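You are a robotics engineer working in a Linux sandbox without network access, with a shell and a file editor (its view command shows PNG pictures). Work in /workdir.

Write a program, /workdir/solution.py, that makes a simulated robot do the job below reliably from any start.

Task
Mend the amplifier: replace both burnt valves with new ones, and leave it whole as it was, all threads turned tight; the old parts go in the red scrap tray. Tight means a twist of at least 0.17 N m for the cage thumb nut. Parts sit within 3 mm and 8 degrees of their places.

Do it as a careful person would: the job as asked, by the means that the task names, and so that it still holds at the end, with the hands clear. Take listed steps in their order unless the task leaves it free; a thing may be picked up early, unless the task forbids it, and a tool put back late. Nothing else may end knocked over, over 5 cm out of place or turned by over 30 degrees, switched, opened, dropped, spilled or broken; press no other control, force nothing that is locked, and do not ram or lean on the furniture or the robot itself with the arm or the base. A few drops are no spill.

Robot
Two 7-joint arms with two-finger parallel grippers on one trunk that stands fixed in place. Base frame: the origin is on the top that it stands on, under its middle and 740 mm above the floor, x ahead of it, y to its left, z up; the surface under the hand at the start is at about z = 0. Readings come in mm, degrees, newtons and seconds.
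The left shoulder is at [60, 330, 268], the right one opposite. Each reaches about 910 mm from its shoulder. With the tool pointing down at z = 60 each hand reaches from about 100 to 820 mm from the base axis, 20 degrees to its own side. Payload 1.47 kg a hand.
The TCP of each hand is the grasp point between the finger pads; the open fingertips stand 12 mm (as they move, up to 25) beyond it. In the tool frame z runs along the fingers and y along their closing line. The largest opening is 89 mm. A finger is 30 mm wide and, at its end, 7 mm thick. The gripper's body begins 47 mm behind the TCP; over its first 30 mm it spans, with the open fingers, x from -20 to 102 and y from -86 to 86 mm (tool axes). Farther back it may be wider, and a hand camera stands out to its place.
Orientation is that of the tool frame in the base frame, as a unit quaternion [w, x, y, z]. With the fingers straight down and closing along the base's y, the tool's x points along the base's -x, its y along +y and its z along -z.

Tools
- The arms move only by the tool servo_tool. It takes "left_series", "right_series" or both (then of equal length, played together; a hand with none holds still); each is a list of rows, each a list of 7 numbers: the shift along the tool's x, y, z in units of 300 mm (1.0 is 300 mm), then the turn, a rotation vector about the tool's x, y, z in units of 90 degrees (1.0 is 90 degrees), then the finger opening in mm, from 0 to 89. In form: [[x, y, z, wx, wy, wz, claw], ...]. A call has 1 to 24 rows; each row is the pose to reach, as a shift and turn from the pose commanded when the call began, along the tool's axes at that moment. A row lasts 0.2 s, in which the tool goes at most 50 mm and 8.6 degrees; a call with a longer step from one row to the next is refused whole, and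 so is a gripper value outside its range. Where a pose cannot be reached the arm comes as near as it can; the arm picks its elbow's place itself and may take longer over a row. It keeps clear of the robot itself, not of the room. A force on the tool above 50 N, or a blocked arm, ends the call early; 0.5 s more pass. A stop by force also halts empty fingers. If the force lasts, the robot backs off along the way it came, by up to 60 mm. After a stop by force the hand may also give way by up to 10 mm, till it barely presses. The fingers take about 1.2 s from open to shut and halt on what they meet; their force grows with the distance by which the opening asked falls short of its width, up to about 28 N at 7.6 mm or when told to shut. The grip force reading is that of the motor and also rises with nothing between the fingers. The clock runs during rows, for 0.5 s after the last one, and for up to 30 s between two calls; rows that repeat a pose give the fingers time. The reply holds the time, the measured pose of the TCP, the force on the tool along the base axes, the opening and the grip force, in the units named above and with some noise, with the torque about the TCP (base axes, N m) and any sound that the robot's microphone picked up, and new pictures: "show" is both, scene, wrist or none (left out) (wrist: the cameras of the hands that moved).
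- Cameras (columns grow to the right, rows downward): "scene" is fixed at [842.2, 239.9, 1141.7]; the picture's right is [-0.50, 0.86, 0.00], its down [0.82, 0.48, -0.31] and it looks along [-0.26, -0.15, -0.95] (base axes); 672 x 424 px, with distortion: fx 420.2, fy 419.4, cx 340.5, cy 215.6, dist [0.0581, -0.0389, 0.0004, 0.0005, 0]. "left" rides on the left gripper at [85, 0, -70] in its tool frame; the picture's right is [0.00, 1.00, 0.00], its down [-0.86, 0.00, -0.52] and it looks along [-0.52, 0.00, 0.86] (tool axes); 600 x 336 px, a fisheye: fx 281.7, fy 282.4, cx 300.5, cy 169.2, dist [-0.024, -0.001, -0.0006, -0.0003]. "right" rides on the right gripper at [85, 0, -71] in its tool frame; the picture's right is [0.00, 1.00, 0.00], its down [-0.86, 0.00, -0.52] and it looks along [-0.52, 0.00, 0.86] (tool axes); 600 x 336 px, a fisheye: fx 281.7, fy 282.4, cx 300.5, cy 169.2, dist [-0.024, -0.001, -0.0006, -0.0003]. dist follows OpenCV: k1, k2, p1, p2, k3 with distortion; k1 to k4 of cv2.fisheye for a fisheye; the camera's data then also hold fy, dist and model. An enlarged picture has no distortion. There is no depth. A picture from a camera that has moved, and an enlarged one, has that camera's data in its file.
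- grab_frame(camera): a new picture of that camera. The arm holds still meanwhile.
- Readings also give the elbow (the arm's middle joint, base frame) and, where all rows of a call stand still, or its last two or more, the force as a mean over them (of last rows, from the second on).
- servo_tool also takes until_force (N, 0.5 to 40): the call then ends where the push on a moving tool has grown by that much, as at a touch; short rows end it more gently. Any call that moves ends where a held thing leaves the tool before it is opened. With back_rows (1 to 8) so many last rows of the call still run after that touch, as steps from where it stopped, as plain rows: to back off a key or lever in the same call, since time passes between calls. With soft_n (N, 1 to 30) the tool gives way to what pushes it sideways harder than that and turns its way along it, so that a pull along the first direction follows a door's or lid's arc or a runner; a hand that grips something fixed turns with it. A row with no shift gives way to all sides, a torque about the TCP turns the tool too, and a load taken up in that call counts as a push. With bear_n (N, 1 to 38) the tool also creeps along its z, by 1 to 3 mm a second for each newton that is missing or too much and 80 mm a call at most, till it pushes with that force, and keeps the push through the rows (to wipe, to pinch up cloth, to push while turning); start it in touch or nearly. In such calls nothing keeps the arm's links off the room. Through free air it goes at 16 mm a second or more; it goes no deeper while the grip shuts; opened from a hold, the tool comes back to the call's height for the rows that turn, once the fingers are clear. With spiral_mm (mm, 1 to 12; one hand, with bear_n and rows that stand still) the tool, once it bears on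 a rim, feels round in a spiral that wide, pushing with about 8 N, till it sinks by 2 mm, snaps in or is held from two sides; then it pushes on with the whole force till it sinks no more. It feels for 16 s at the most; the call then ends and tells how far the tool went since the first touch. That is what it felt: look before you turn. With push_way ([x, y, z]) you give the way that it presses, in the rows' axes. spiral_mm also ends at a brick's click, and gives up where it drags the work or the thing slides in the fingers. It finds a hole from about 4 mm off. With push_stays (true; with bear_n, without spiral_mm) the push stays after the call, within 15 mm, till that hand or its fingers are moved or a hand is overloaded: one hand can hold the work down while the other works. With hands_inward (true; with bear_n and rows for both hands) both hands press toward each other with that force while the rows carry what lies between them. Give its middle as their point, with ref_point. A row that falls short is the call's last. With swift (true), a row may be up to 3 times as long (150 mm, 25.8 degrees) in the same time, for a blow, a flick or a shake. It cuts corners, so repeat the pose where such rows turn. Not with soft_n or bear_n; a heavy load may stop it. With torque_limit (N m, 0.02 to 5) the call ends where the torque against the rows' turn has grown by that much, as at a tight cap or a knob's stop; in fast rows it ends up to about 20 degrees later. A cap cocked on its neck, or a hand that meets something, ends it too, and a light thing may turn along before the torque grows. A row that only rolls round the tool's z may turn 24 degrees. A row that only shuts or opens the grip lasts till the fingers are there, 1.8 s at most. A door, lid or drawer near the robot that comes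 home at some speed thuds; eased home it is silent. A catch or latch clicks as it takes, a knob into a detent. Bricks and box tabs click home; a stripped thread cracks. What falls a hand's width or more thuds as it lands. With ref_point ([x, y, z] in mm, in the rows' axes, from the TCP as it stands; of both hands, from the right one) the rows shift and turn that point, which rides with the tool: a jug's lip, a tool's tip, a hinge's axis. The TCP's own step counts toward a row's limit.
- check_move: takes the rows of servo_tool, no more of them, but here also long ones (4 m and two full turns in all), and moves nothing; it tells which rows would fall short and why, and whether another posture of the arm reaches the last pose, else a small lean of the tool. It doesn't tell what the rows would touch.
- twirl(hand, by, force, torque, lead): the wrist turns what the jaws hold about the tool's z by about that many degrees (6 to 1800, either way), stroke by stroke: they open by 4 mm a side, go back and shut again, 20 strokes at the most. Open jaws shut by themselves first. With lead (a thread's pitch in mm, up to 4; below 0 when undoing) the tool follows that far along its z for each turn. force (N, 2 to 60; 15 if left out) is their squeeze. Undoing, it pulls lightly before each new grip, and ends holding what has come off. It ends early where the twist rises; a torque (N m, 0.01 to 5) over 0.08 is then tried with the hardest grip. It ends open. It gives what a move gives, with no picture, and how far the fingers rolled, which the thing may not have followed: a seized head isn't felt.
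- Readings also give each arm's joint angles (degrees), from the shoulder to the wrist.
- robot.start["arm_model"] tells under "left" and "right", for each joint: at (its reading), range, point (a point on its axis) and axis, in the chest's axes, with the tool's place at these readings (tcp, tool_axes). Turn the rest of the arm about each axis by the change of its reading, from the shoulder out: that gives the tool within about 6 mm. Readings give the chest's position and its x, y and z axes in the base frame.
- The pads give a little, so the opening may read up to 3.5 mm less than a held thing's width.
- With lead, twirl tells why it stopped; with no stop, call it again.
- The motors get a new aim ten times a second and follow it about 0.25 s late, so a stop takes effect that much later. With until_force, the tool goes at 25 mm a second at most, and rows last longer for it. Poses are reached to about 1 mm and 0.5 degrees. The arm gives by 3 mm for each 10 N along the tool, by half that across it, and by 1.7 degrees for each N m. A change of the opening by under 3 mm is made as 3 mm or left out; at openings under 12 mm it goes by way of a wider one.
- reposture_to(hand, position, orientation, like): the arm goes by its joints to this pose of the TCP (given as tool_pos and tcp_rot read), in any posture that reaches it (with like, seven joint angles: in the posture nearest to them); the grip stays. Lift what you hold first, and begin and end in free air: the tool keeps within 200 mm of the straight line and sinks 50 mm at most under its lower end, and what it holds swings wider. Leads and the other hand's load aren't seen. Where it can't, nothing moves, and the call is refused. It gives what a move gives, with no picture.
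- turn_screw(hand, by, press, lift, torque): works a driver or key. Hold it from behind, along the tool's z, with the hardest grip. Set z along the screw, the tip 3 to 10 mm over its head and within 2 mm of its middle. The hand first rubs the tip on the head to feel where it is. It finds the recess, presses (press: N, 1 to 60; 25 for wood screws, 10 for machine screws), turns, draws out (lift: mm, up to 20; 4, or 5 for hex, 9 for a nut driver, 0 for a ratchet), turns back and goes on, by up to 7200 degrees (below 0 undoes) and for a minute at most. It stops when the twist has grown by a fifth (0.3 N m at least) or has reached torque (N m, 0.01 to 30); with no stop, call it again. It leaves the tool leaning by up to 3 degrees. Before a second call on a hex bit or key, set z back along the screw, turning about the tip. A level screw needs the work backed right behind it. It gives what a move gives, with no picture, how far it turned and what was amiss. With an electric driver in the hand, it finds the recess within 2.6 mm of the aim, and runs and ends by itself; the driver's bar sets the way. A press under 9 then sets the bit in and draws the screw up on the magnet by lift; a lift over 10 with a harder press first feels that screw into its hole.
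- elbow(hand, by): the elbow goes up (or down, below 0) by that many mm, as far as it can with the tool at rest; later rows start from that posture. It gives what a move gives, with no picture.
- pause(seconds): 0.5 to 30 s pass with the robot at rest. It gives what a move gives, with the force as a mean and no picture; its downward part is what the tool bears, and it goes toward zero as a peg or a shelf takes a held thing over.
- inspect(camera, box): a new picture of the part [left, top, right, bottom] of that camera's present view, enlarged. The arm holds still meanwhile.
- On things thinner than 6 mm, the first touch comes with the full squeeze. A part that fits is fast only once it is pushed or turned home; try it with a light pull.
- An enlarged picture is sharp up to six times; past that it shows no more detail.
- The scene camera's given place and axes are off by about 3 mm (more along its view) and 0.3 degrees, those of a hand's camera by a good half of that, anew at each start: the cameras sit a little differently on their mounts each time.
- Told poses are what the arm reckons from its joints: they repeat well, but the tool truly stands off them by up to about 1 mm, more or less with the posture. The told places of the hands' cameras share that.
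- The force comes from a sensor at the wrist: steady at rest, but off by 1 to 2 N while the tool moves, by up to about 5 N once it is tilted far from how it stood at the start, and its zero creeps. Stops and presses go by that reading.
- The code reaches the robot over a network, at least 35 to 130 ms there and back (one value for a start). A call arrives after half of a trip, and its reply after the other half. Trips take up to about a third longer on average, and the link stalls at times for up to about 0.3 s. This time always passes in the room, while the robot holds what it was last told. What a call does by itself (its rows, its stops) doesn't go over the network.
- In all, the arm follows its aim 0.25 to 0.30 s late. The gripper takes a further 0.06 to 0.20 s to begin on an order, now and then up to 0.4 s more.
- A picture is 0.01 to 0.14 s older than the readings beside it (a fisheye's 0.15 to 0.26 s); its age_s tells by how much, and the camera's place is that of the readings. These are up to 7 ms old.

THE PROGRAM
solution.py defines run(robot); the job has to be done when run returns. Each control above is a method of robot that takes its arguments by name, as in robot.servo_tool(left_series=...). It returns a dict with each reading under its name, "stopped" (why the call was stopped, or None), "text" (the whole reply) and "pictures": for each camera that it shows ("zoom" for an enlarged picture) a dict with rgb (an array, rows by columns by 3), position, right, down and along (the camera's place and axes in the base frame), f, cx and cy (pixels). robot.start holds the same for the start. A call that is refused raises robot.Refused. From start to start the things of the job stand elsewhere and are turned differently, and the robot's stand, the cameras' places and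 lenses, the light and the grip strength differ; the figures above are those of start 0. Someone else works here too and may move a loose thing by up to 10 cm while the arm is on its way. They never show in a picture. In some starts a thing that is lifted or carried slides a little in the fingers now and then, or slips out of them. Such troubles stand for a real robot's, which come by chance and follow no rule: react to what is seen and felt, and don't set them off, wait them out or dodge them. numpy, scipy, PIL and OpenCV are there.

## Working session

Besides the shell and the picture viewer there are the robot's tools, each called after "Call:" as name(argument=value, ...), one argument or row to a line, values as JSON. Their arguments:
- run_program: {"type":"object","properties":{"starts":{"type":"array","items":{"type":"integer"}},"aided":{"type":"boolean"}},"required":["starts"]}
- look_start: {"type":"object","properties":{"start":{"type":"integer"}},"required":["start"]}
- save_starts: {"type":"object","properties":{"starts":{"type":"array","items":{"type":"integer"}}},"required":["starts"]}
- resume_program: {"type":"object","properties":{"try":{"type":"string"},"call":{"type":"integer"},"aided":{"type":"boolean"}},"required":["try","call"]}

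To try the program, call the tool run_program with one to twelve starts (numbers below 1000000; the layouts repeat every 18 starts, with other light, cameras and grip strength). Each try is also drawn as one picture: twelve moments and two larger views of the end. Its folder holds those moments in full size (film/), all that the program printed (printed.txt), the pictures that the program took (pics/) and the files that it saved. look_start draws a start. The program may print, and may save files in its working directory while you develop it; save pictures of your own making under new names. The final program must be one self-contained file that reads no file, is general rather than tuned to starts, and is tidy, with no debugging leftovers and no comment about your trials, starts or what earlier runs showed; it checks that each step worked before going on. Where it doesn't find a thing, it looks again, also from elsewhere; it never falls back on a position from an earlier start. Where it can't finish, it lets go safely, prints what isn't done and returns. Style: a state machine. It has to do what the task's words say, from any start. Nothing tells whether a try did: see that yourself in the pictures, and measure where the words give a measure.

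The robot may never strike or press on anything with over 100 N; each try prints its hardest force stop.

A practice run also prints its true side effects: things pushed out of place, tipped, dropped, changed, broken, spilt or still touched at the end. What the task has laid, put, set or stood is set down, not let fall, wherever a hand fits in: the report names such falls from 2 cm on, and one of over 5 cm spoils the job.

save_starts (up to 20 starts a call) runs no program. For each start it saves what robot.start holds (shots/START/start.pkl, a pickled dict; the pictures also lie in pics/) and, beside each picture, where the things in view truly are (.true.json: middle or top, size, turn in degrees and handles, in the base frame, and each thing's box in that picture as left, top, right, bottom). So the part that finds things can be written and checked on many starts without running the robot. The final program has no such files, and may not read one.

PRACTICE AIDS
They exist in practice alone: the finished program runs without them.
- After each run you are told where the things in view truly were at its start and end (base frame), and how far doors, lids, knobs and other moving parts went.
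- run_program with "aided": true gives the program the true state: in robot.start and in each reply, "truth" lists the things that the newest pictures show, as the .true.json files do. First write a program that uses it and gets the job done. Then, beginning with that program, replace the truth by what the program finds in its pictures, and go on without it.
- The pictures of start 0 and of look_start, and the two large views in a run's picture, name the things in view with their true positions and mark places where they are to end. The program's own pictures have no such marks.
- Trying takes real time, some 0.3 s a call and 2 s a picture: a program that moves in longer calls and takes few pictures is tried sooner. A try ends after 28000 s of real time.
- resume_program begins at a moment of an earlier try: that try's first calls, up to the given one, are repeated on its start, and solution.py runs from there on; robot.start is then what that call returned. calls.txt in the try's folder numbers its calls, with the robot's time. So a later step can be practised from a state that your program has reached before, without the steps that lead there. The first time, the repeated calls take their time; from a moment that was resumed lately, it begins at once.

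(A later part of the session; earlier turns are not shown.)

```bash
cd /workdir; cat src/c_view.py src/d_fit.py src/e_plan.py
```

```text
# ---------------------------------------------------------------- pictures

BOX_LATTICE = np.stack(np.meshgrid(*[np.linspace(0, 1, 4)] * 3), -1).reshape(-1, 3)


def ramp(value, low, high):
    return np.clip((value - low) / (high - low), 0, 1)


def sample(image, uv):
    """Bilinear samples of an image at pixel places of any shape."""
    flat = uv.reshape(-1, 2).astype(np.float32)
    count = len(flat)
    padded = np.zeros((math.ceil(max(count, 1) / 1024) * 1024, 2), np.float32)
    padded[:count] = flat
    values = cv2.remap(image, padded.reshape(-1, 1024, 2), None, cv2.INTER_LINEAR, borderMode=cv2.BORDER_REPLICATE)
    return values.reshape(-1, *image.shape[2:])[:count].reshape(uv.shape[:-1] + image.shape[2:])


class View:
    """A picture with its camera, the pose of the tool that carried it and the boxes that may hide things in it."""

    def __init__(self, picture, tool=None, screens=(), grey=None):
        self.rgb, self.grey = np.asarray(picture["rgb"]), grey
        self.size = vec(self.rgb.shape[1], self.rgb.shape[0])
        u, _, vt = np.linalg.svd(np.column_stack([picture[k] for k in ("right", "down", "along")]))
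        self.pose = Pose(picture["position"], u @ vt)
        self.f = vec(picture["f"], picture.get("fy", picture["f"]))
        self.centre = vec(picture["cx"], picture["cy"])
        self.model, self.dist = picture.get("model"), picture.get("dist")
        self.tool, self.screens, self.blurred = tool, list(screens), {}

    def placed(self, pose):
        """The same picture, taken as seen from another camera pose."""
        view = copy.copy(self)
        view.pose = pose
        return view

    def project(self, points):
        c = (np.asarray(points, float) - self.pose.p) @ self.pose.R
        if self.model == "fisheye":
            r = np.maximum(np.hypot(c[..., 0], c[..., 1]), 1e-9)
            a = np.minimum(np.arctan2(r, c[..., 2]), 1.8)
            xy = c[..., :2] * (a * np.polyval([*self.dist[::-1], 1], a * a) / r)[..., None]
        else:
            xy = c[..., :2] / np.maximum(c[..., 2:], 1e-3)
            if self.model == "radial":
                k1, k2, p1, p2, k3 = self.dist
                x, y = xy[..., 0], xy[..., 1]
                r2 = np.minimum(x * x + y * y, 1.6)
                gain = 1 + k1 * r2 + k2 * r2 ** 2 + k3 * r2 ** 3
                xy = np.stack([x * gain + 2 * p1 * x * y + p2 * (r2 + 2 * x * x),
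                               y * gain + p1 * (r2 + 2 * y * y) + 2 * p2 * x * y], -1)
        return xy * self.f + self.centre

    def within(self, uv, border=1.0):
        inside = np.all((uv >= border) & (uv <= self.size - 1 - border), axis=-1)
        if self.model == "fisheye":
            inside &= np.linalg.norm((uv - self.centre) / self.f, axis=-1) < 1.03
        return inside

    def sees(self, points, screens=()):
        """The points' pixels, and which of them are in sight."""
        uv = self.project(points)
        seen = self.within(uv)
        seen[seen] = ~hidden_by(self.screens + list(screens), self.pose.p, points[seen])
        return uv, seen

    def mask(self, boxes=()):
        """1 at the pixels that neither these boxes nor the robot cover."""
        clear = np.ones(self.rgb.shape[:2], np.uint8)
        for pose, low, high in self.screens + list(boxes):
            points = pose(low + (high - low) * BOX_LATTICE)
            uv = self.project(points[(points - self.pose.p) @ self.pose.R[:, 2] > 10])
            if len(uv) > 2:
                cv2.fillConvexPoly(clear, cv2.convexHull(np.clip(uv, -9000, 9000).astype(np.int32)), 0)
        return clear

    def colours(self, grain, point):
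        """The picture in units of the table's grey, blurred over that many millimetres at the point."""
        key = "tints", round(max(0.6, grain * self.scale(point)), 1)
        if key not in self.blurred:
            self.blurred[key] = cv2.GaussianBlur((self.rgb / self.grey).astype(np.float32), (0, 0), key[1])
        return self.blurred[key]

    def table_grey(self):
        xs, ys = np.meshgrid(np.arange(350, 780, 8.0), np.arange(-500, 500, 8.0))
        uv, seen = self.sees(np.stack([xs, ys, 0 * xs], -1))
        colours = sample(self.rgb, uv[seen]).astype(float) + 1
        return np.median(colours[colours.max(1) < 1.3 * colours.min(1)], 0)

    def scale(self, point):
        """Pixels to the millimetre at that point."""
        offset = point - self.pose.p
        return self.f[0] / (norm(offset) if self.model == "fisheye" else max(offset @ self.pose.R[:, 2], 1.0))

    def softened(self, blur):
        """The picture's logarithm, blurred, so that edges count by their contrast."""
        key = round(blur, 1)
        if key not in self.blurred:
            self.blurred[key] = cv2.GaussianBlur(np.log(self.rgb.astype(np.float32) + 20), (0, 0), key)
        return self.blurred[key]


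class Camera:
    """The scene camera, or one that rides on an arm; error is how far it sits off its told place, in tool axes."""

    def __init__(self, link, name, arms):
        self.link, self.name, self.arms, self.arm = link, name, arms, arms.get(name)
        self.error, self.grey = np.zeros(3), None
        self.lens = self.view_of(link.latest["pictures"][name])
        self.grey = self.lens.grey = self.lens.table_grey()
        self.mount = self.arm.pose.inverse() * self.lens.pose if self.arm else None

    def view_of(self, picture):
        screens = [box for arm in self.arms.values() for box in arm.shape(with_camera=arm is not self.arm)]
        view = View(picture, self.arm.pose if self.arm else None, screens, self.grey)
        return view.placed(view.pose.moved(view.tool.R @ self.error)) if self.arm else view

    def whole(self):
        return self.view_of(self.link.call("grab_frame", camera=self.name)["pictures"][self.name])

    def close_up(self, point, radius):
        """An enlarged picture of a ball round the point."""
        lens = self.lens.placed(self.arm.pose * self.mount) if self.arm else self.lens
        half = min(max(16.0, radius * lens.scale(point)), lens.size[0] / 2)
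        middle = np.clip(lens.project(point), 16, lens.size - 16)
        box = np.r_[np.maximum(middle - half, 0), np.minimum(middle + half, lens.size)]
        return self.view_of(self.link.call("inspect", camera=self.name, box=[int(v) for v in box])["pictures"]["zoom"])

    def vantage(self, point, axes, distance, slant=18.0):
        """The tool's pose with these axes that shows the point from that far, clear of the fingers."""
        ray = vec(-math.sin(math.radians(slant)), 0, math.cos(math.radians(slant)))
        return Pose(point - axes @ (self.mount.p + distance * ray), axes)


# ---------------------------------------------------------------- fitting outlines to pictures
# An outline is a table with a row for each edge point: place (3), tangent (3), outward way (3) and shade,
# which is 1 where the inner side is the darker one, -1 where it is the lighter one and 0 where either may be.

def edge_rows(places, tangents, outward, shade):
    rows = np.empty((len(places), 10))
    rows[:, :3], rows[:, 3:6], rows[:, 6:9], rows[:, 9] = places, tangents, outward, shade
    return rows


def straight_edge(a, b, outward, shade=0, count=12):
    share = (np.arange(count)[:, None] + 0.5) / count
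    a, b = np.asarray(a, float), np.asarray(b, float)
    return edge_rows(a + share * (b - a), unit(b - a), outward, shade)


def round_edge(centre, radius, shade=0, count=48):
    a = np.arange(count) * 2 * math.pi / count
    radial = np.column_stack([np.cos(a), np.sin(a), np.zeros(count)])
    return edge_rows(centre + radius * radial, np.cross(EZ, radial), radial, shade)


def oblong_edge(x0, x1, y0, y1, z, shade=0, spacing=6.0):
    corners = [vec(x0, y0, z), vec(x1, y0, z), vec(x1, y1, z), vec(x0, y1, z)]
    return np.vstack([straight_edge(a, b, np.cross(unit(b - a), EZ), shade, max(4, int(norm(b - a) / spacing)))
                      for a, b in zip(corners, corners[1:] + corners[:1])])


def lathe_edges(profile, eye, shade=0, spacing=1.5):
    """The silhouette of a convex turned body, given by (height, radius) pairs, seen from the eye."""
    side, reach = math.atan2(eye[1], eye[0]), math.hypot(eye[0], eye[1])
    rows, limits = [], [0.0 if eye[2] > profile[0][0] else math.pi]
    for (z0, r0), (z1, r1) in zip(profile, profile[1:]):
        cosine = (r0 + (r1 - r0) * (eye[2] - z0) / (z1 - z0)) / max(reach, 1e-6)
        limits.append(math.acos(np.clip(cosine, -1, 1)))
        if abs(cosine) < 1:
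            for a in (side + limits[-1], side - limits[-1]):
                radial = vec(math.cos(a), math.sin(a), 0)
                rows.append(straight_edge(radial * r0 + EZ * z0, radial * r1 + EZ * z1,
                                          unit(radial * (z1 - z0) - EZ * (r1 - r0)), shade,
                                          max(1, int(math.hypot(z1 - z0, r1 - r0) / spacing))))
    limits.append(0.0 if eye[2] < profile[-1][0] else math.pi)
    for (z, r), below, above in zip(profile, limits, limits[1:]):
        rim = round_edge(EZ * z, r, shade, max(8, int(2 * math.pi * r / spacing)))
        off = np.arccos(np.clip(rim[:, 6:8] @ vec(math.cos(side), math.sin(side)), -1, 1))
        rim[:, 6:9] = rim[:, :3] - EZ * (profile[0][0] + profile[-1][0]) / 2
        rows.append(rim[(off > min(below, above)) & (off < max(below, above))])
    return np.vstack(rows)


class Fit:
    """A fitted pose; support is the share of the outline in view that lies on an edge."""

    def __init__(self, pose, support, seen, doubt):
        self.pose, self.support, self.seen, self.doubt = pose, support, seen, doubt


def crossings(view, outline, pose, screens):
    """An outline's points in sight: their places, pixels, outward ways in the picture and shades; and how many it has."""
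    rows = outline(pose.inverse()(view.pose.p))
    total = len(rows)
    rows = rows[view.sees(pose(rows[:, :3]) + 4 * unit(view.pose.p - pose.p), screens)[1]]
    places = pose(rows[:, :3])
    uv = view.project(places)
    across = (view.project(places + 0.1 * rows[:, 3:6] @ pose.R.T) - uv)[:, ::-1] * [1, -1]
    across /= np.linalg.norm(across, axis=1, keepdims=True) + 1e-12
    across *= np.sign(np.sum(across * (view.project(places + 0.1 * rows[:, 6:9] @ pose.R.T) - uv), 1, keepdims=True))
    return places, uv, across, rows[:, 9], total


def edge_layers(view, point, reach, faint=0.05):
    """For 16 ways, and then for 8 of either shade: how strong an edge runs across it within that reach of each pixel."""
    scale = view.scale(point)
    blur = max(0.8, 0.35 * scale)
    image = view.softened(blur).mean(-1)
    gx, gy = (cv2.Sobel(image, -1, *order) * blur / 4 for order in ((1, 0), (0, 1)))
    size = np.hypot(gx, gy) + 1e-6
    disc = cv2.getStructuringElement(cv2.MORPH_ELLIPSE, (2 * max(1, round(reach * scale)) + 1,) * 2)
    layers = [cv2.dilate(size / (size + faint) * ramp((gx * math.cos(a) + gy * math.sin(a)) / size, 0.85, 0.96), disc)
              for a in np.arange(16) * math.pi / 8]
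    return np.array(layers + [np.maximum(layers[k], layers[k + 8]) for k in range(8)])


def scan_outline(views, outline, poses, shifts, reach, screens):
    """How well the outline lies on edges for each pose moved by each shift."""
    sums, counts = np.zeros((len(poses), len(shifts))), np.zeros((len(poses), 1))
    for view in views:
        layers = edge_layers(view, poses[0].p, reach)
        for k, pose in enumerate(poses):
            places, uv, across, shade, total = crossings(view, outline, pose, screens)
            way = np.rint(np.arctan2(across[:, 1], across[:, 0]) * 8 / math.pi).astype(int)
            layer = np.where(shade == 0, 16 + way % 8, (way + 8 * (shade < 0)) % 16)
            slopes = np.stack([view.project(places + axis) - uv for axis in (EX, EY, EZ)])
            u, v = np.moveaxis(np.clip(uv + np.tensordot(shifts, slopes, 1) + 0.5, 0, view.size - 1).astype(int), -1, 0)
            sums[k] += layers[layer, v, u].sum(1) + 0.25 * (total - len(uv))
            counts[k] += total
    return sums / counts


def edge_profiles(views, outline, pose, reach, screens):
    """Edge strength across each outline point, and how each moves with the pose."""
    steps = np.linspace(-reach, reach, 61)
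    strengths, slopes, total = [], [], 0
    for view in views:
        places, uv, across, shade, count = crossings(view, outline, pose, screens)
        total += count
        if not len(uv):
            continue
        along, shade = across[:, ::-1] * [1, -1], shade[:, None]
        scale = view.scale(pose.p)
        blur = max(0.9, scale * reach / 30)
        image = view.softened(blur)
        spots = uv[:, None] + across[:, None] * (steps * scale)[:, None]
        slope = sum(sample(image, spots + (blur * across + k * along)[:, None])
                    - sample(image, spots + (k * along - blur * across)[:, None]) for k in (-2, 0, 2)) / 3
        either = np.linalg.norm(slope, axis=-1) / math.sqrt(3)
        strength = np.where(shade == 0, either, np.maximum(0, slope.mean(-1) * shade))
        strengths.append(strength * view.within(spots))
        motions = [np.broadcast_to(axis, places.shape) for axis in pose.R.T]
        motions += [np.cross(axis, places - pose.p) * math.radians(1) for axis in pose.R.T]
        slopes.append(np.column_stack([np.sum((view.project(places + 0.1 * m) - uv) * across, 1) * 10 / scale
                                       for m in motions]))
    if not strengths:
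        return steps, np.zeros((0, 61)), np.zeros((0, 6)), total
    return steps, np.vstack(strengths), np.vstack(slopes), total


def fit_outline(views, outline, pose, slack, screens=(), faint=0.05, fine=0.5):
    """Moves a pose until its outline lies on the pictures' edges.

    slack is how far off the pose may be: shifts along and turns about its own axes, 0 for what is known."""
    slack, screens = np.array(slack, float), list(screens)
    random, moved = np.random.default_rng(0), np.zeros(6)
    fine = max(fine, 1.5 / max(view.scale(pose.p) for view in views))
    reach = max(1.5 * slack[:3].max(), 2 * fine)
    start = pose
    while True:
        steps, strength, J, total = edge_profiles(views, outline, pose, reach, screens)
        if len(J) < 12:
            return Fit(start, 0.0, 0.0, np.full(6, np.inf))
        worth = strength / (strength + faint)
        spread = slack * min(1.0, reach / (1.5 * slack[:3].max()))
        mean, root = np.zeros(6), np.diag(spread * 0.6)
        for _ in range(10):
            trials = mean + random.standard_normal((500, 6)) @ root.T
            trials[0] = mean
            cells = np.clip(np.rint((trials @ J.T) / reach * 30 + 30).astype(int), 0, 60)
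            merit = worth[np.arange(len(J)), cells].mean(1)
            merit -= 0.01 * np.sum(((moved + trials) / np.maximum(slack, 1e-6)) ** 2, 1)
            best = trials[np.argsort(-merit)[:40]]
            root = np.linalg.cholesky(np.cov(best.T) * 1.2 + 0.1 * root @ root.T + 1e-14 * np.eye(6))
            mean = best.mean(0)
        moved += mean
        pose = pose * Pose(mean[:3], from_rotvec(mean[3:]))
        if reach <= 3 * fine:
            break
        reach = max(reach / 2.5, 3 * fine)
    free = slack > 0
    for _ in range(3):
        steps, strength, J, total = edge_profiles(views, outline, pose, 2 * fine, screens)
        if len(J) < 12:
            return Fit(start, 0.0, 0.0, np.full(6, np.inf))
        peaks = np.argmax(strength * np.exp(-0.5 * (steps / (2 * fine)) ** 2), 1)
        peak, offset = strength[np.arange(len(J)), peaks], steps[peaks]
        prior, change = np.diag((0.3 * fine / slack[free]) ** 2), np.zeros(free.sum())
        for _ in range(8):
            error = offset - J[:, free] @ change
            weight = (peak / (peak + faint)) ** 2 / (1 + (error / (0.5 * fine)) ** 2) ** 2
            normal = J[:, free].T @ (weight[:, None] * J[:, free]) + prior
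            change = np.linalg.solve(normal, J[:, free].T @ (weight * offset) - prior @ moved[free])
        step = np.zeros(6)
        step[free] = change
        moved += step
        pose = pose * Pose(step[:3], from_rotvec(step[3:]))
    doubt = np.zeros(6)
    doubt[free] = np.sqrt(np.diag(np.linalg.inv(normal))) * fine
    return Fit(pose, float(np.mean((peak > 0.6 * faint) & (np.abs(error) < fine))), len(J) / total, doubt)


def mount_error(views, outline, pose, slack, screens=()):
    """How far a hand's camera sits off its told place, from one level thing seen from several sides; or None."""
    rows, places = [], []
    for view in views:
        fit = fit_outline([view], outline, pose, slack, screens)
        if fit.support < 0.5:
            return None
        rows.append(np.hstack([np.eye(2), -view.tool.R[:2, :2]]))
        places.append(fit.pose.p[:2])
    error = np.linalg.lstsq(np.vstack(rows), np.concatenate(places), rcond=None)[0][2:]
    return vec(*error, 0) if norm(error) < 8 else None


# ---------------------------------------------------------------- finding things by their colours
# A pattern is a list of (points, tint, weight): where on a thing that tint shows, or, with a weight below 0, does not.

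def tint_of(colours, tint):
    """How well colours, in units of the table's grey, match a tint: 0 to 1."""
    r, g, b = np.moveaxis(colours + 0.03, -1, 0)
    light, warm, cool = (r + g + b) / 3, r / g, b / g
    if tint == "red":
        return ramp(warm, 1.3, 1.55) * ramp(cool, 0.7, 0.85)
    if tint == "wood":
        return ramp(-cool, -0.93, -0.85) * ramp(-warm, -1.45, -1.3) * ramp(light, 0.6, 0.9)
    if tint == "yellow":
        return ramp(-cool, -0.75, -0.55) * ramp(warm, 0.95, 1.08) * ramp(-warm, -1.7, -1.45)
    if tint == "dark":
        return ramp(-light, -0.8, -0.45) * ramp(-warm, -1.5, -1.3) * ramp(warm, 0.6, 0.75)
    if tint == "black":
        return ramp(-light, -0.75, -0.3) * ramp(-warm, -1.3, -1.15) * ramp(warm, 0.75, 0.88) * ramp(cool, 0.72, 0.88)
    neutral = ramp(-np.hypot(warm - 1, cool - 1), -0.16, -0.09)
    return neutral * ramp(light, 0.5, 0.65) * (ramp(-light, -1.6, -1.35) if tint == "table" else 1)


def spots(xs, ys, z):
    return [(x, y, z) for x in xs for y in ys]


def both(*values):
    return [*values, *(-v for v in values)]


class Plan:
    """Pictures laid out on level planes over a part of the table."""

    def __init__(self, views, centre, half, step, hidden=()):
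        self.step, self.centre, self.layers = step, vec(centre[0], centre[1], 0), {}
        self.half = np.ceil(np.broadcast_to(half, 2) / step).astype(int)
        self.pictures = [(view, view.colours(0.4 * step, self.centre), view.mask(hidden)) for view in views]

    def cells(self, z, rim=0):
        xs, ys = (np.arange(-n - rim, n + rim + 1) * self.step for n in self.half)
        return self.centre + np.stack([*np.meshgrid(xs, ys, indexing="ij"), np.full((len(xs), len(ys)), z)], -1)

    def tints(self, z, tint, rim=0):
        """For each picture: the tint's match at each cell, and whether the cell is in sight."""
        if (z, rim) not in self.layers:
            cells = self.cells(z, rim)
            places = [view.project(cells) for view, _, _ in self.pictures]
            self.layers[z, rim] = [(sample(colours, uv), view.within(uv) & (sample(mask, uv) > 0))
                                   for (view, colours, mask), uv in zip(self.pictures, places)]
        return (np.array([tint_of(colours, tint) for colours, _ in self.layers[z, rim]]),
                np.array([seen for _, seen in self.layers[z, rim]]))

    def locate(self, pattern, yaws, count=1, apart=40.0):
        """The best places for a pattern: (merit from -1 to 1, pose) pairs."""
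        probes = [(point, tint, weight / len(points)) for points, tint, weight in pattern for point in points]
        rim = math.ceil(max(math.hypot(x, y) for (x, y, _), _, _ in probes) / self.step)
        evidence = {}
        for z, tint in {(z, tint) for (_, _, z), tint, _ in probes}:
            match, seen = self.tints(z, tint, rim)
            evidence[z, tint] = (((2 * match - 1) * seen).sum(0) / np.maximum(seen.sum(0), 1)).astype(np.float32)
        nx, ny = 2 * self.half + 1
        merits = np.zeros((len(yaws), nx, ny), np.float32)
        for merit, yaw in zip(merits, yaws):
            R = turn(EZ, yaw)
            for point, tint, weight in probes:
                i, j = rim + np.rint(R[:2] @ point / self.step).astype(int)
                merit += np.float32(weight) * evidence[point[2], tint][i:i + nx, j:j + ny]
        merits /= sum(abs(weight) for _, _, weight in pattern)
        best, cells, found = merits.max(0), self.cells(0.0), []
        for _ in range(count):
            i, j = np.unravel_index(best.argmax(), best.shape)
            found.append((float(best[i, j]), Pose(cells[i, j], turn(EZ, yaws[merits[:, i, j].argmax()]))))
            best[np.linalg.norm(cells - cells[i, j], axis=-1) < apart] = -1
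        return found
```

```bash
cd /workdir; cat src/f_things.py src/g_room.py src/dev.py
```

```text
# ---------------------------------------------------------------- the things of the job
# The amplifier's frame lies on the table under the middle of the cage, x along it, the arrows toward -y.

DECK, SOCKET_TOP, STUD_TOP, TRANSFORMER_TOP = 50.0, 54.0, 153.0, 110.0
CAGE_HEIGHT, NUT_HEIGHT, BLOCK_HEIGHT, TRAY_FLOOR = 92.5, 12.0, 23.0, 3.0
POST_X, SOCKET_X, HOLE_X = 68.0, 26.0, 37.0
CAGE_TOP = DECK + CAGE_HEIGHT


def cage_pattern(top):
    return [(spots(both(0, 16, 32, 48), (-17, 0, 17), top) + spots(both(79), both(21), top), "red", 3),
            (spots(both(100, 115), (-15, 0, 15), top) + spots(both(0, 35, 70), both(42), top), "red", -2)]


def on_leaflet(*places):
    return [(across, -96 + 136 * z / 265, z) for across, z in places]


AMPLIFIER_PATTERN = [(spots(both(116, 139, 162), (15, 33), TRANSFORMER_TOP), "dark", 2),
                     (spots(both(0, 20, 40, 60, 70), (-62, -52), DECK), "pale", -1),
                     (spots(both(26), [-36], DECK), "yellow", 0.3),
                     (spots(both(100, 115), (-65, -50, -35), DECK), "pale", 0.5),
                     (spots(both(139), (-28, 76), TRANSFORMER_TOP) + spots(both(186), (15, 33), TRANSFORMER_TOP)
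                      + spots(both(0, 40), (45, 65), DECK), "dark", -1)]
TRAY_PATTERN = [(spots(both(0, 30, 64), both(0, 45, 89), 15), "red", 1),
                (spots(both(88), both(0, 40, 80), 15) + spots(both(0, 28, 56), both(113), 15), "red", -1)]
BLOCK_PATTERN = [(spots(both(0, 18, 50, 69), both(29), BLOCK_HEIGHT) + spots(both(0, 66), [0], BLOCK_HEIGHT), "wood", 1),
                 (spots(both(0, 30, 60), both(45), BLOCK_HEIGHT) + spots(both(85), both(0, 22), BLOCK_HEIGHT),
                  "wood", -1)]
LEAFLET_PATTERN = [(on_leaflet((-42, 80), (43, 72), (85, 72), (181, 72), (-20, 50), (15, 50), (131, 44),
                               (-182, 190), (-90, 180)), "dark", 1),
                   (on_leaflet((-12, 80), (10, 80), (122, 62), (144, 62), (134, 198)), "red", 1),
                   (on_leaflet(*((x, z) for x in (-138, -40, 0, 40, 100, 165) for z in (16, 110)), (63, 72), (-65, 72)),
                    "pale", 1)]


def amplifier_boxes(pose):
    boxes = [box(pose, both(180), (-75, 75), (0, DECK)), box(pose, both(70), (-89, -75), (12, 38))]
    for side in (-1, 1):
        boxes += [box(pose, (side * 109, side * 169), (9, 39), (DECK, TRANSFORMER_TOP)),
                  box(pose, (side * 113, side * 165), (-14, 62), (DECK, 104)),
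                  box(pose, (side * 132, side * 158), (-61, -35), (DECK, 100)),
                  box(pose, (side * POST_X - 5, side * POST_X + 5), both(5), (DECK, STUD_TOP))]
    return boxes


def cage_box(pose):
    """The cage's frame lies in the middle of its lower rim."""
    return box(pose, both(84), both(26), (0, CAGE_HEIGHT))


def tray_boxes(pose):
    return [box(pose, both(75), both(100), (0, TRAY_FLOOR))] + [
        wall for side in (-1, 1) for wall in (box(pose, (side * 71, side * 75), both(100), (0, 30)),
                                              box(pose, both(75), (side * 96, side * 100), (0, 30)))]


def block_boxes(pose):
    return [box(pose, both(75), both(35), (0, BLOCK_HEIGHT))]


def leaflet_boxes(pose):
    board = pose * Pose((0, -96, 0), turn(EX, -27.2))
    return [box(board, both(215), (-8, 60), (0, 305)), box(pose, both(215), (-100, 100), (0, 10))]


def amplifier_outline(caged):
    rows = [oblong_edge(-180, 180, -75, 75, DECK, 0, 12), oblong_edge(-75, 75, -68, -47, DECK, 1),
            oblong_edge(109, 169, 9, 39, TRANSFORMER_TOP), oblong_edge(-169, -109, 9, 39, TRANSFORMER_TOP)]
    if caged:
        rows.append(oblong_edge(-84, 84, -26, 26, CAGE_TOP))
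    else:
        rows += [round_edge(vec(x, 0, SOCKET_TOP), 15, 0, 20) for x in both(SOCKET_X)]
    return lambda eye: np.vstack(rows)


def block_outline(eye):
    return np.vstack([oblong_edge(-75, 75, -35, 35, BLOCK_HEIGHT, -1, 4)]
                     + [round_edge(vec(x, 0, BLOCK_HEIGHT), 10.5, 1, 16) for x in both(HOLE_X)])


def tray_outline(eye):
    return oblong_edge(-75, 75, -100, 100, 30, 0, 10)


# A valve's frame lies in its middle, z toward its top, x toward its stripe.
VALVE_TIP, VALVE_BASE, VALVE_TOP = -44.0, -20.0, 44.0
LYING_HEIGHT, STANDING_HEIGHT, SEATED_HEIGHT = 15.3, 54.0, 84.0
VALVE_TINTS = [((-26, -20, -14), "black", 3), ((-38,), "dark", 1), ((2, 10, 18), "dark", 1), ((10, 18, 36), "black", -1),
               ((-56, -62), "dark", -1)]


def valve_outline(eye):
    toward = unit(eye * (1, 1, 0))
    glass = lathe_edges([(-7, 14.3), (29, 14.3)], eye, 0, 2.5)
    rings = np.vstack([round_edge(EZ * -10, 15.2, 0, 48), round_edge(EZ * 27, 12.5, 0, 40)])
    rows = [lathe_edges([(-30.2, 15.8), (-10, 15.8)], eye, 1), glass[np.abs(glass[:, 5]) > 0.9],
            lathe_edges([(31, 13.6), (42, 9.6)], eye), rings[rings[:, 6:9] @ toward > 0.3]]
    if eye[2] < 0.5 * math.hypot(eye[0], eye[1]):
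        spigot = lathe_edges([(-43.7, 3.4), (-40, 3.9)], eye, 1, 1.0)
        rows.append(spigot[spigot[:, 2] < -40.5])
    return np.vstack(rows)


def resting_valve(slope, floor):
    """A valve on a floor, its base over the origin, its axis along x and raised by the slope, its own x upward."""
    R = axes_from(turn(EY, -slope) @ EX, EZ)
    rise = math.sin(math.radians(slope))
    height = max(16 * math.cos(math.radians(slope)) + 10 * max(rise, 0), 24 * rise + 4)
    return Pose(EZ * (floor + height) - R[:, 2] * VALVE_BASE, R)


def ring(radius, count, z):
    return [(*(radius * level(k * 360 / count))[:2], z) for k in range(count)]


def base_pattern(floor):
    """The black base of a valve that rests on that floor."""
    return [(ring(4, 4, floor + 18) + ring(10, 8, floor + 18), "black", 2), (ring(30, 12, floor + 18), "black", -1)]


def valve_likeness(views, pose, screens):
    """How well the tints along a fitted valve's axis suit it, from -1 to 1."""
    total = 0.0
    for zs, tint, weight in VALVE_TINTS:
        matches = []
        for view in views:
            uv, seen = view.sees(pose(np.outer(zs, EZ)), screens)
            matches += list(2 * tint_of(sample(view.colours(1.5, pose.p), uv[seen]), tint) - 1)
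        total += weight * np.mean(matches or [0])
    return total / sum(abs(weight) for _, _, weight in VALVE_TINTS)


def fit_loose_valve(views, near, floor, screens):
    """The best (merit, pose) for a valve that lies or leans on the floor with its base near that place."""
    poses = [flat_pose(near[0], near[1], yaw) * resting_valve(slope, floor)
             for slope, step in ((-2, 8), (20, 10), (38, 12), (54, 15)) for yaw in range(0, 360, step)]
    shifts = np.array(spots(np.arange(-15, 16, 2.5), np.arange(-15, 16, 2.5), 0))
    merits = scan_outline(views, valve_outline, poses, shifts, 1.5, screens)
    guesses, results = [], []
    for k in np.argsort(-merits.max(1)):
        if len(guesses) < 6 and all(angle_between(poses[k].R[:, 2], other.R[:, 2]) > 22 for other in guesses):
            guesses.append(poses[k].moved(shifts[merits[k].argmax()]))
    for guess in guesses:
        fit = fit_outline(views, valve_outline, guess, [3, 3, 3, 7, 7, 0], screens)
        results.append((fit.support + 0.4 * valve_likeness(views, fit.pose, screens), fit.pose))
    return sorted(results, key=lambda result: -result[0])


def stripe_turned(views, pose, screens=()):
    """The valve's pose with its x toward the stripe, and how clearly the stripe shows."""
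    angles = np.arange(0, 360, 2)
    radial = np.array([level(angle) for angle in angles])
    heights = np.r_[np.arange(-28, -11, 2), np.arange(-6, 25, 3)]
    points = pose(radial[:, None] * np.where(heights < -10, 16.2, 15.0)[:, None] + np.outer(heights, EZ))
    found, looked = np.zeros(len(angles)), np.full(len(angles), 4.0)
    for view in views:
        uv, seen = view.sees(points, screens)
        facing = ramp(radial @ unit(pose.inverse()(view.pose.p) * (1, 1, 0)), 0.25, 0.5)[:, None] * seen
        found += (tint_of(sample(view.colours(0.3, pose.p), uv), "yellow") * facing).sum(1)
        looked += facing.sum(1)
    share = found / looked
    inner, outer = (ndimage.uniform_filter1d(share, width, mode="wrap") for width in (7, 21))
    peak = int(np.argmax(inner - outer))
    near = np.arange(peak - 7, peak + 8)
    weights = np.maximum(share[near % len(angles)] - 0.3 * inner[peak], 1e-6)
    return pose * flat_pose(0, 0, 2 * np.average(near, weights=weights)), 1.5 * (inner - outer)[peak]


# ---------------------------------------------------------------- the table's state, and room to move in

FLOOR_STEP = 6.0
EXTENTS = {"nut": (both(12.5), both(12.5), (0, NUT_HEIGHT)),
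           "cage": (both(84), both(26), (0, CAGE_HEIGHT)),
           "valve": (both(14), both(14), (VALVE_TIP, VALVE_TOP))}


class Part:
    """A nut, the cage or a valve: its state, where it was last seen and, while held, its pose in the tool frame."""

    def __init__(self, kind, name, state, seat=None):
        self.kind, self.name, self.state, self.seat = kind, name, state, seat
        self.pose = self.hold = self.width = None

    def points(self, pose):
        _, low, high = box(pose, *EXTENTS[self.kind])
        return pose(low + (high - low) * BOX_LATTICE)


class Room:
    """Where everything stands."""

    def __init__(self):
        self.amplifier = self.tray = self.block = self.leaflet = None
        self.floor = self.floor_cells = None
        self.nuts = [Part("nut", "thumb nut", "fitted", Pose((x, 0, CAGE_TOP), np.eye(3))) for x in both(POST_X)]
        self.cage = Part("cage", "cage", "fitted", Pose((0, 0, DECK), np.eye(3)))
        self.sockets = [flat_pose(x, 0, -90, SEATED_HEIGHT) for x in both(SOCKET_X)]
        self.burnt = [Part("valve", "burnt valve", "fitted", seat) for seat in self.sockets]
        self.new = [Part("valve", "new valve", "missing") for _ in self.sockets]
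        self.parts = self.nuts + [self.cage] + self.burnt + self.new

    def where(self, part):
        """The pose of a part that is in no hand, or None."""
        if part.state in ("fitted", "mended"):
            return self.amplifier and self.amplifier * part.seat
        return None if part.state in ("held", "missing") else part.pose

    def boxes(self, without=None):
        boxes = []
        for pose, shape in ((self.amplifier, amplifier_boxes), (self.tray, tray_boxes), (self.block, block_boxes),
                            (self.leaflet, leaflet_boxes)):
            boxes += shape(pose) if pose else []
        return boxes + [box(self.where(part), *EXTENTS[part.kind]) for part in self.parts
                        if part is not without and self.where(part)]

    def clearance(self, poses, points, without=None):
        """For each tool pose, how near its points come to a thing or the table."""
        world = np.array([pose(points) for pose in poses])
        low, high = world.min((0, 1)), world.max((0, 1))
        middle = ((low + high) / 2)[None]
        near = [item for item in self.boxes(without) if distance_to([item], middle)[0] < norm(high - low) / 2 + 40]
        return np.minimum(distance_to(near, world), world[..., 2]).min(1)

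    def map_floor(self, views):
        """Notes where bare table shows between the things that stand on it."""
        plan = Plan(views, (500, 0), (400, 650), FLOOR_STEP)
        match, seen = plan.tints(0.0, "table")
        bare = ndimage.binary_closing((match * seen).max(0) > 0.5, iterations=1)
        cells = plan.cells(0.0)
        corners = [pose(low + (high - low) * BOX_LATTICE) for pose, low, high in self.boxes()]
        corners = np.vstack(corners + [[(60, 330, 0), (60, -330, 0)]])[:, :2]
        between = spatial.Delaunay(corners).find_simplex(cells[..., :2]) >= 0
        self.floor, self.floor_cells = bare & ndimage.binary_dilation(between, iterations=5), cells

    def floor_room(self, points, without=None):
        """How far bare table reaches round each point."""
        bare = self.floor.copy()
        if without and self.where(without):
            bare |= distance_to([box(self.where(without), *EXTENTS[without.kind])], self.floor_cells) < 25
        for lift in (3, 25):
            bare &= distance_to(self.boxes(without), self.floor_cells + EZ * lift) > FLOOR_STEP / 2
        room = ndimage.distance_transform_edt(np.pad(bare, 1))[1:-1, 1:-1] * FLOOR_STEP
        cells = (points - self.floor_cells[0, 0])[..., :2] / FLOOR_STEP
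        return ndimage.map_coordinates(room, np.moveaxis(cells, -1, 0), order=1)


def valve_grips(valve):
    """Ways to take a valve that lies or leans: (cost, fit for handing over, tool pose, the valve's width there)."""
    upright = Pose(valve.p, axes_from(valve.R[:, 2], EZ))
    slope = 90 - angle_between(valve.R[:, 2], EZ)
    pitches = (0,) if slope < 10 else (slope, slope - 15, slope + 15, slope - 30)
    grips = []
    for along, tilt, depth, pitch, side in itertools.product((-22, -18, -14, -6, 4, 12, 20), range(-36, 37, 6),
                                                             (12, 9, 6, 3, 0, -3), pitches, (1, -1)):
        width = 32 if along < 0 else 29
        axes = turn(EZ, tilt) @ turn(EY, -pitch) @ axes_from(-EX, -side * EZ)
        tool = upright * Pose(EZ * along, axes).advanced(depth - fingertip(width))
        passes = side > 0 and pitch == 0 and along <= -14 and depth >= 6
        cost = abs(tilt) / 12 + (12 - depth) / 3 + (abs(along + 18) / 4 if passes else 12 + 2 * max(0, 3 - depth))
        grips.append((cost + abs(pitch - slope) / 15, passes, tool, width))
    return grips


# ---- development only
import time, pickle, os, json
_call = Link.call
def _traced(self, control, **k):
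    t = time.time(); t0 = self.latest['time_s']
    r = _call(self, control, **k)
    self.n = getattr(self, 'n', 0) + 1
    hs = [h for h in HANDS if h + '_series' in k or k.get('hand') == h]
    s = f"#{self.n} t={self.latest['time_s']:.1f} ({time.time()-t:.0f}r) {control[:6]}"
    for h in hs:
        L = self.latest
        s += f" {h[0]}[{len(k.get(h+'_series',[]))}] {L[h+'_tool_pos']} F{L[h+'_wrist_force']} T{L[h+'_wrist_torque']} op {L[h+'_opening']}/{L[h+'_grip_force']} j7 {L[h+'_joint angles'][6]}"
    ex = [l[:200] for l in r['text'].split('\n') if l and not l.startswith(('left_', 'right_', 'chest', 'time_s', 'left joints', 'right joints', 'truth'))]
    if control in ('inspect', 'grab_frame'):
        key = 'zoom' if control == 'inspect' else k['camera']
        s += ' ' + k['camera']; ex = []
        pickle.dump({'pic': r['pictures'][key], 'camera': k['camera'], 'state': {a: b for a, b in self.latest.items() if a not in ('pictures', 'arm_model')}}, open(f'p{self.n:03d}.pkl', 'wb'))
    with open('trace.txt', 'a') as f: print(s, *ex, file=f)
    return r
Link.call = _traced
def note(*a):
    with open('trace.txt', 'a') as f: print('  ', *a, file=f)
def things(link, name): return [t for t in link.latest.get('truth', []) if t['name'] == name]
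def show(link, name): note('truth', name, [(t.get('centre'), t['yaw'], t.get('tilt')) for t in things(link, name)])
```

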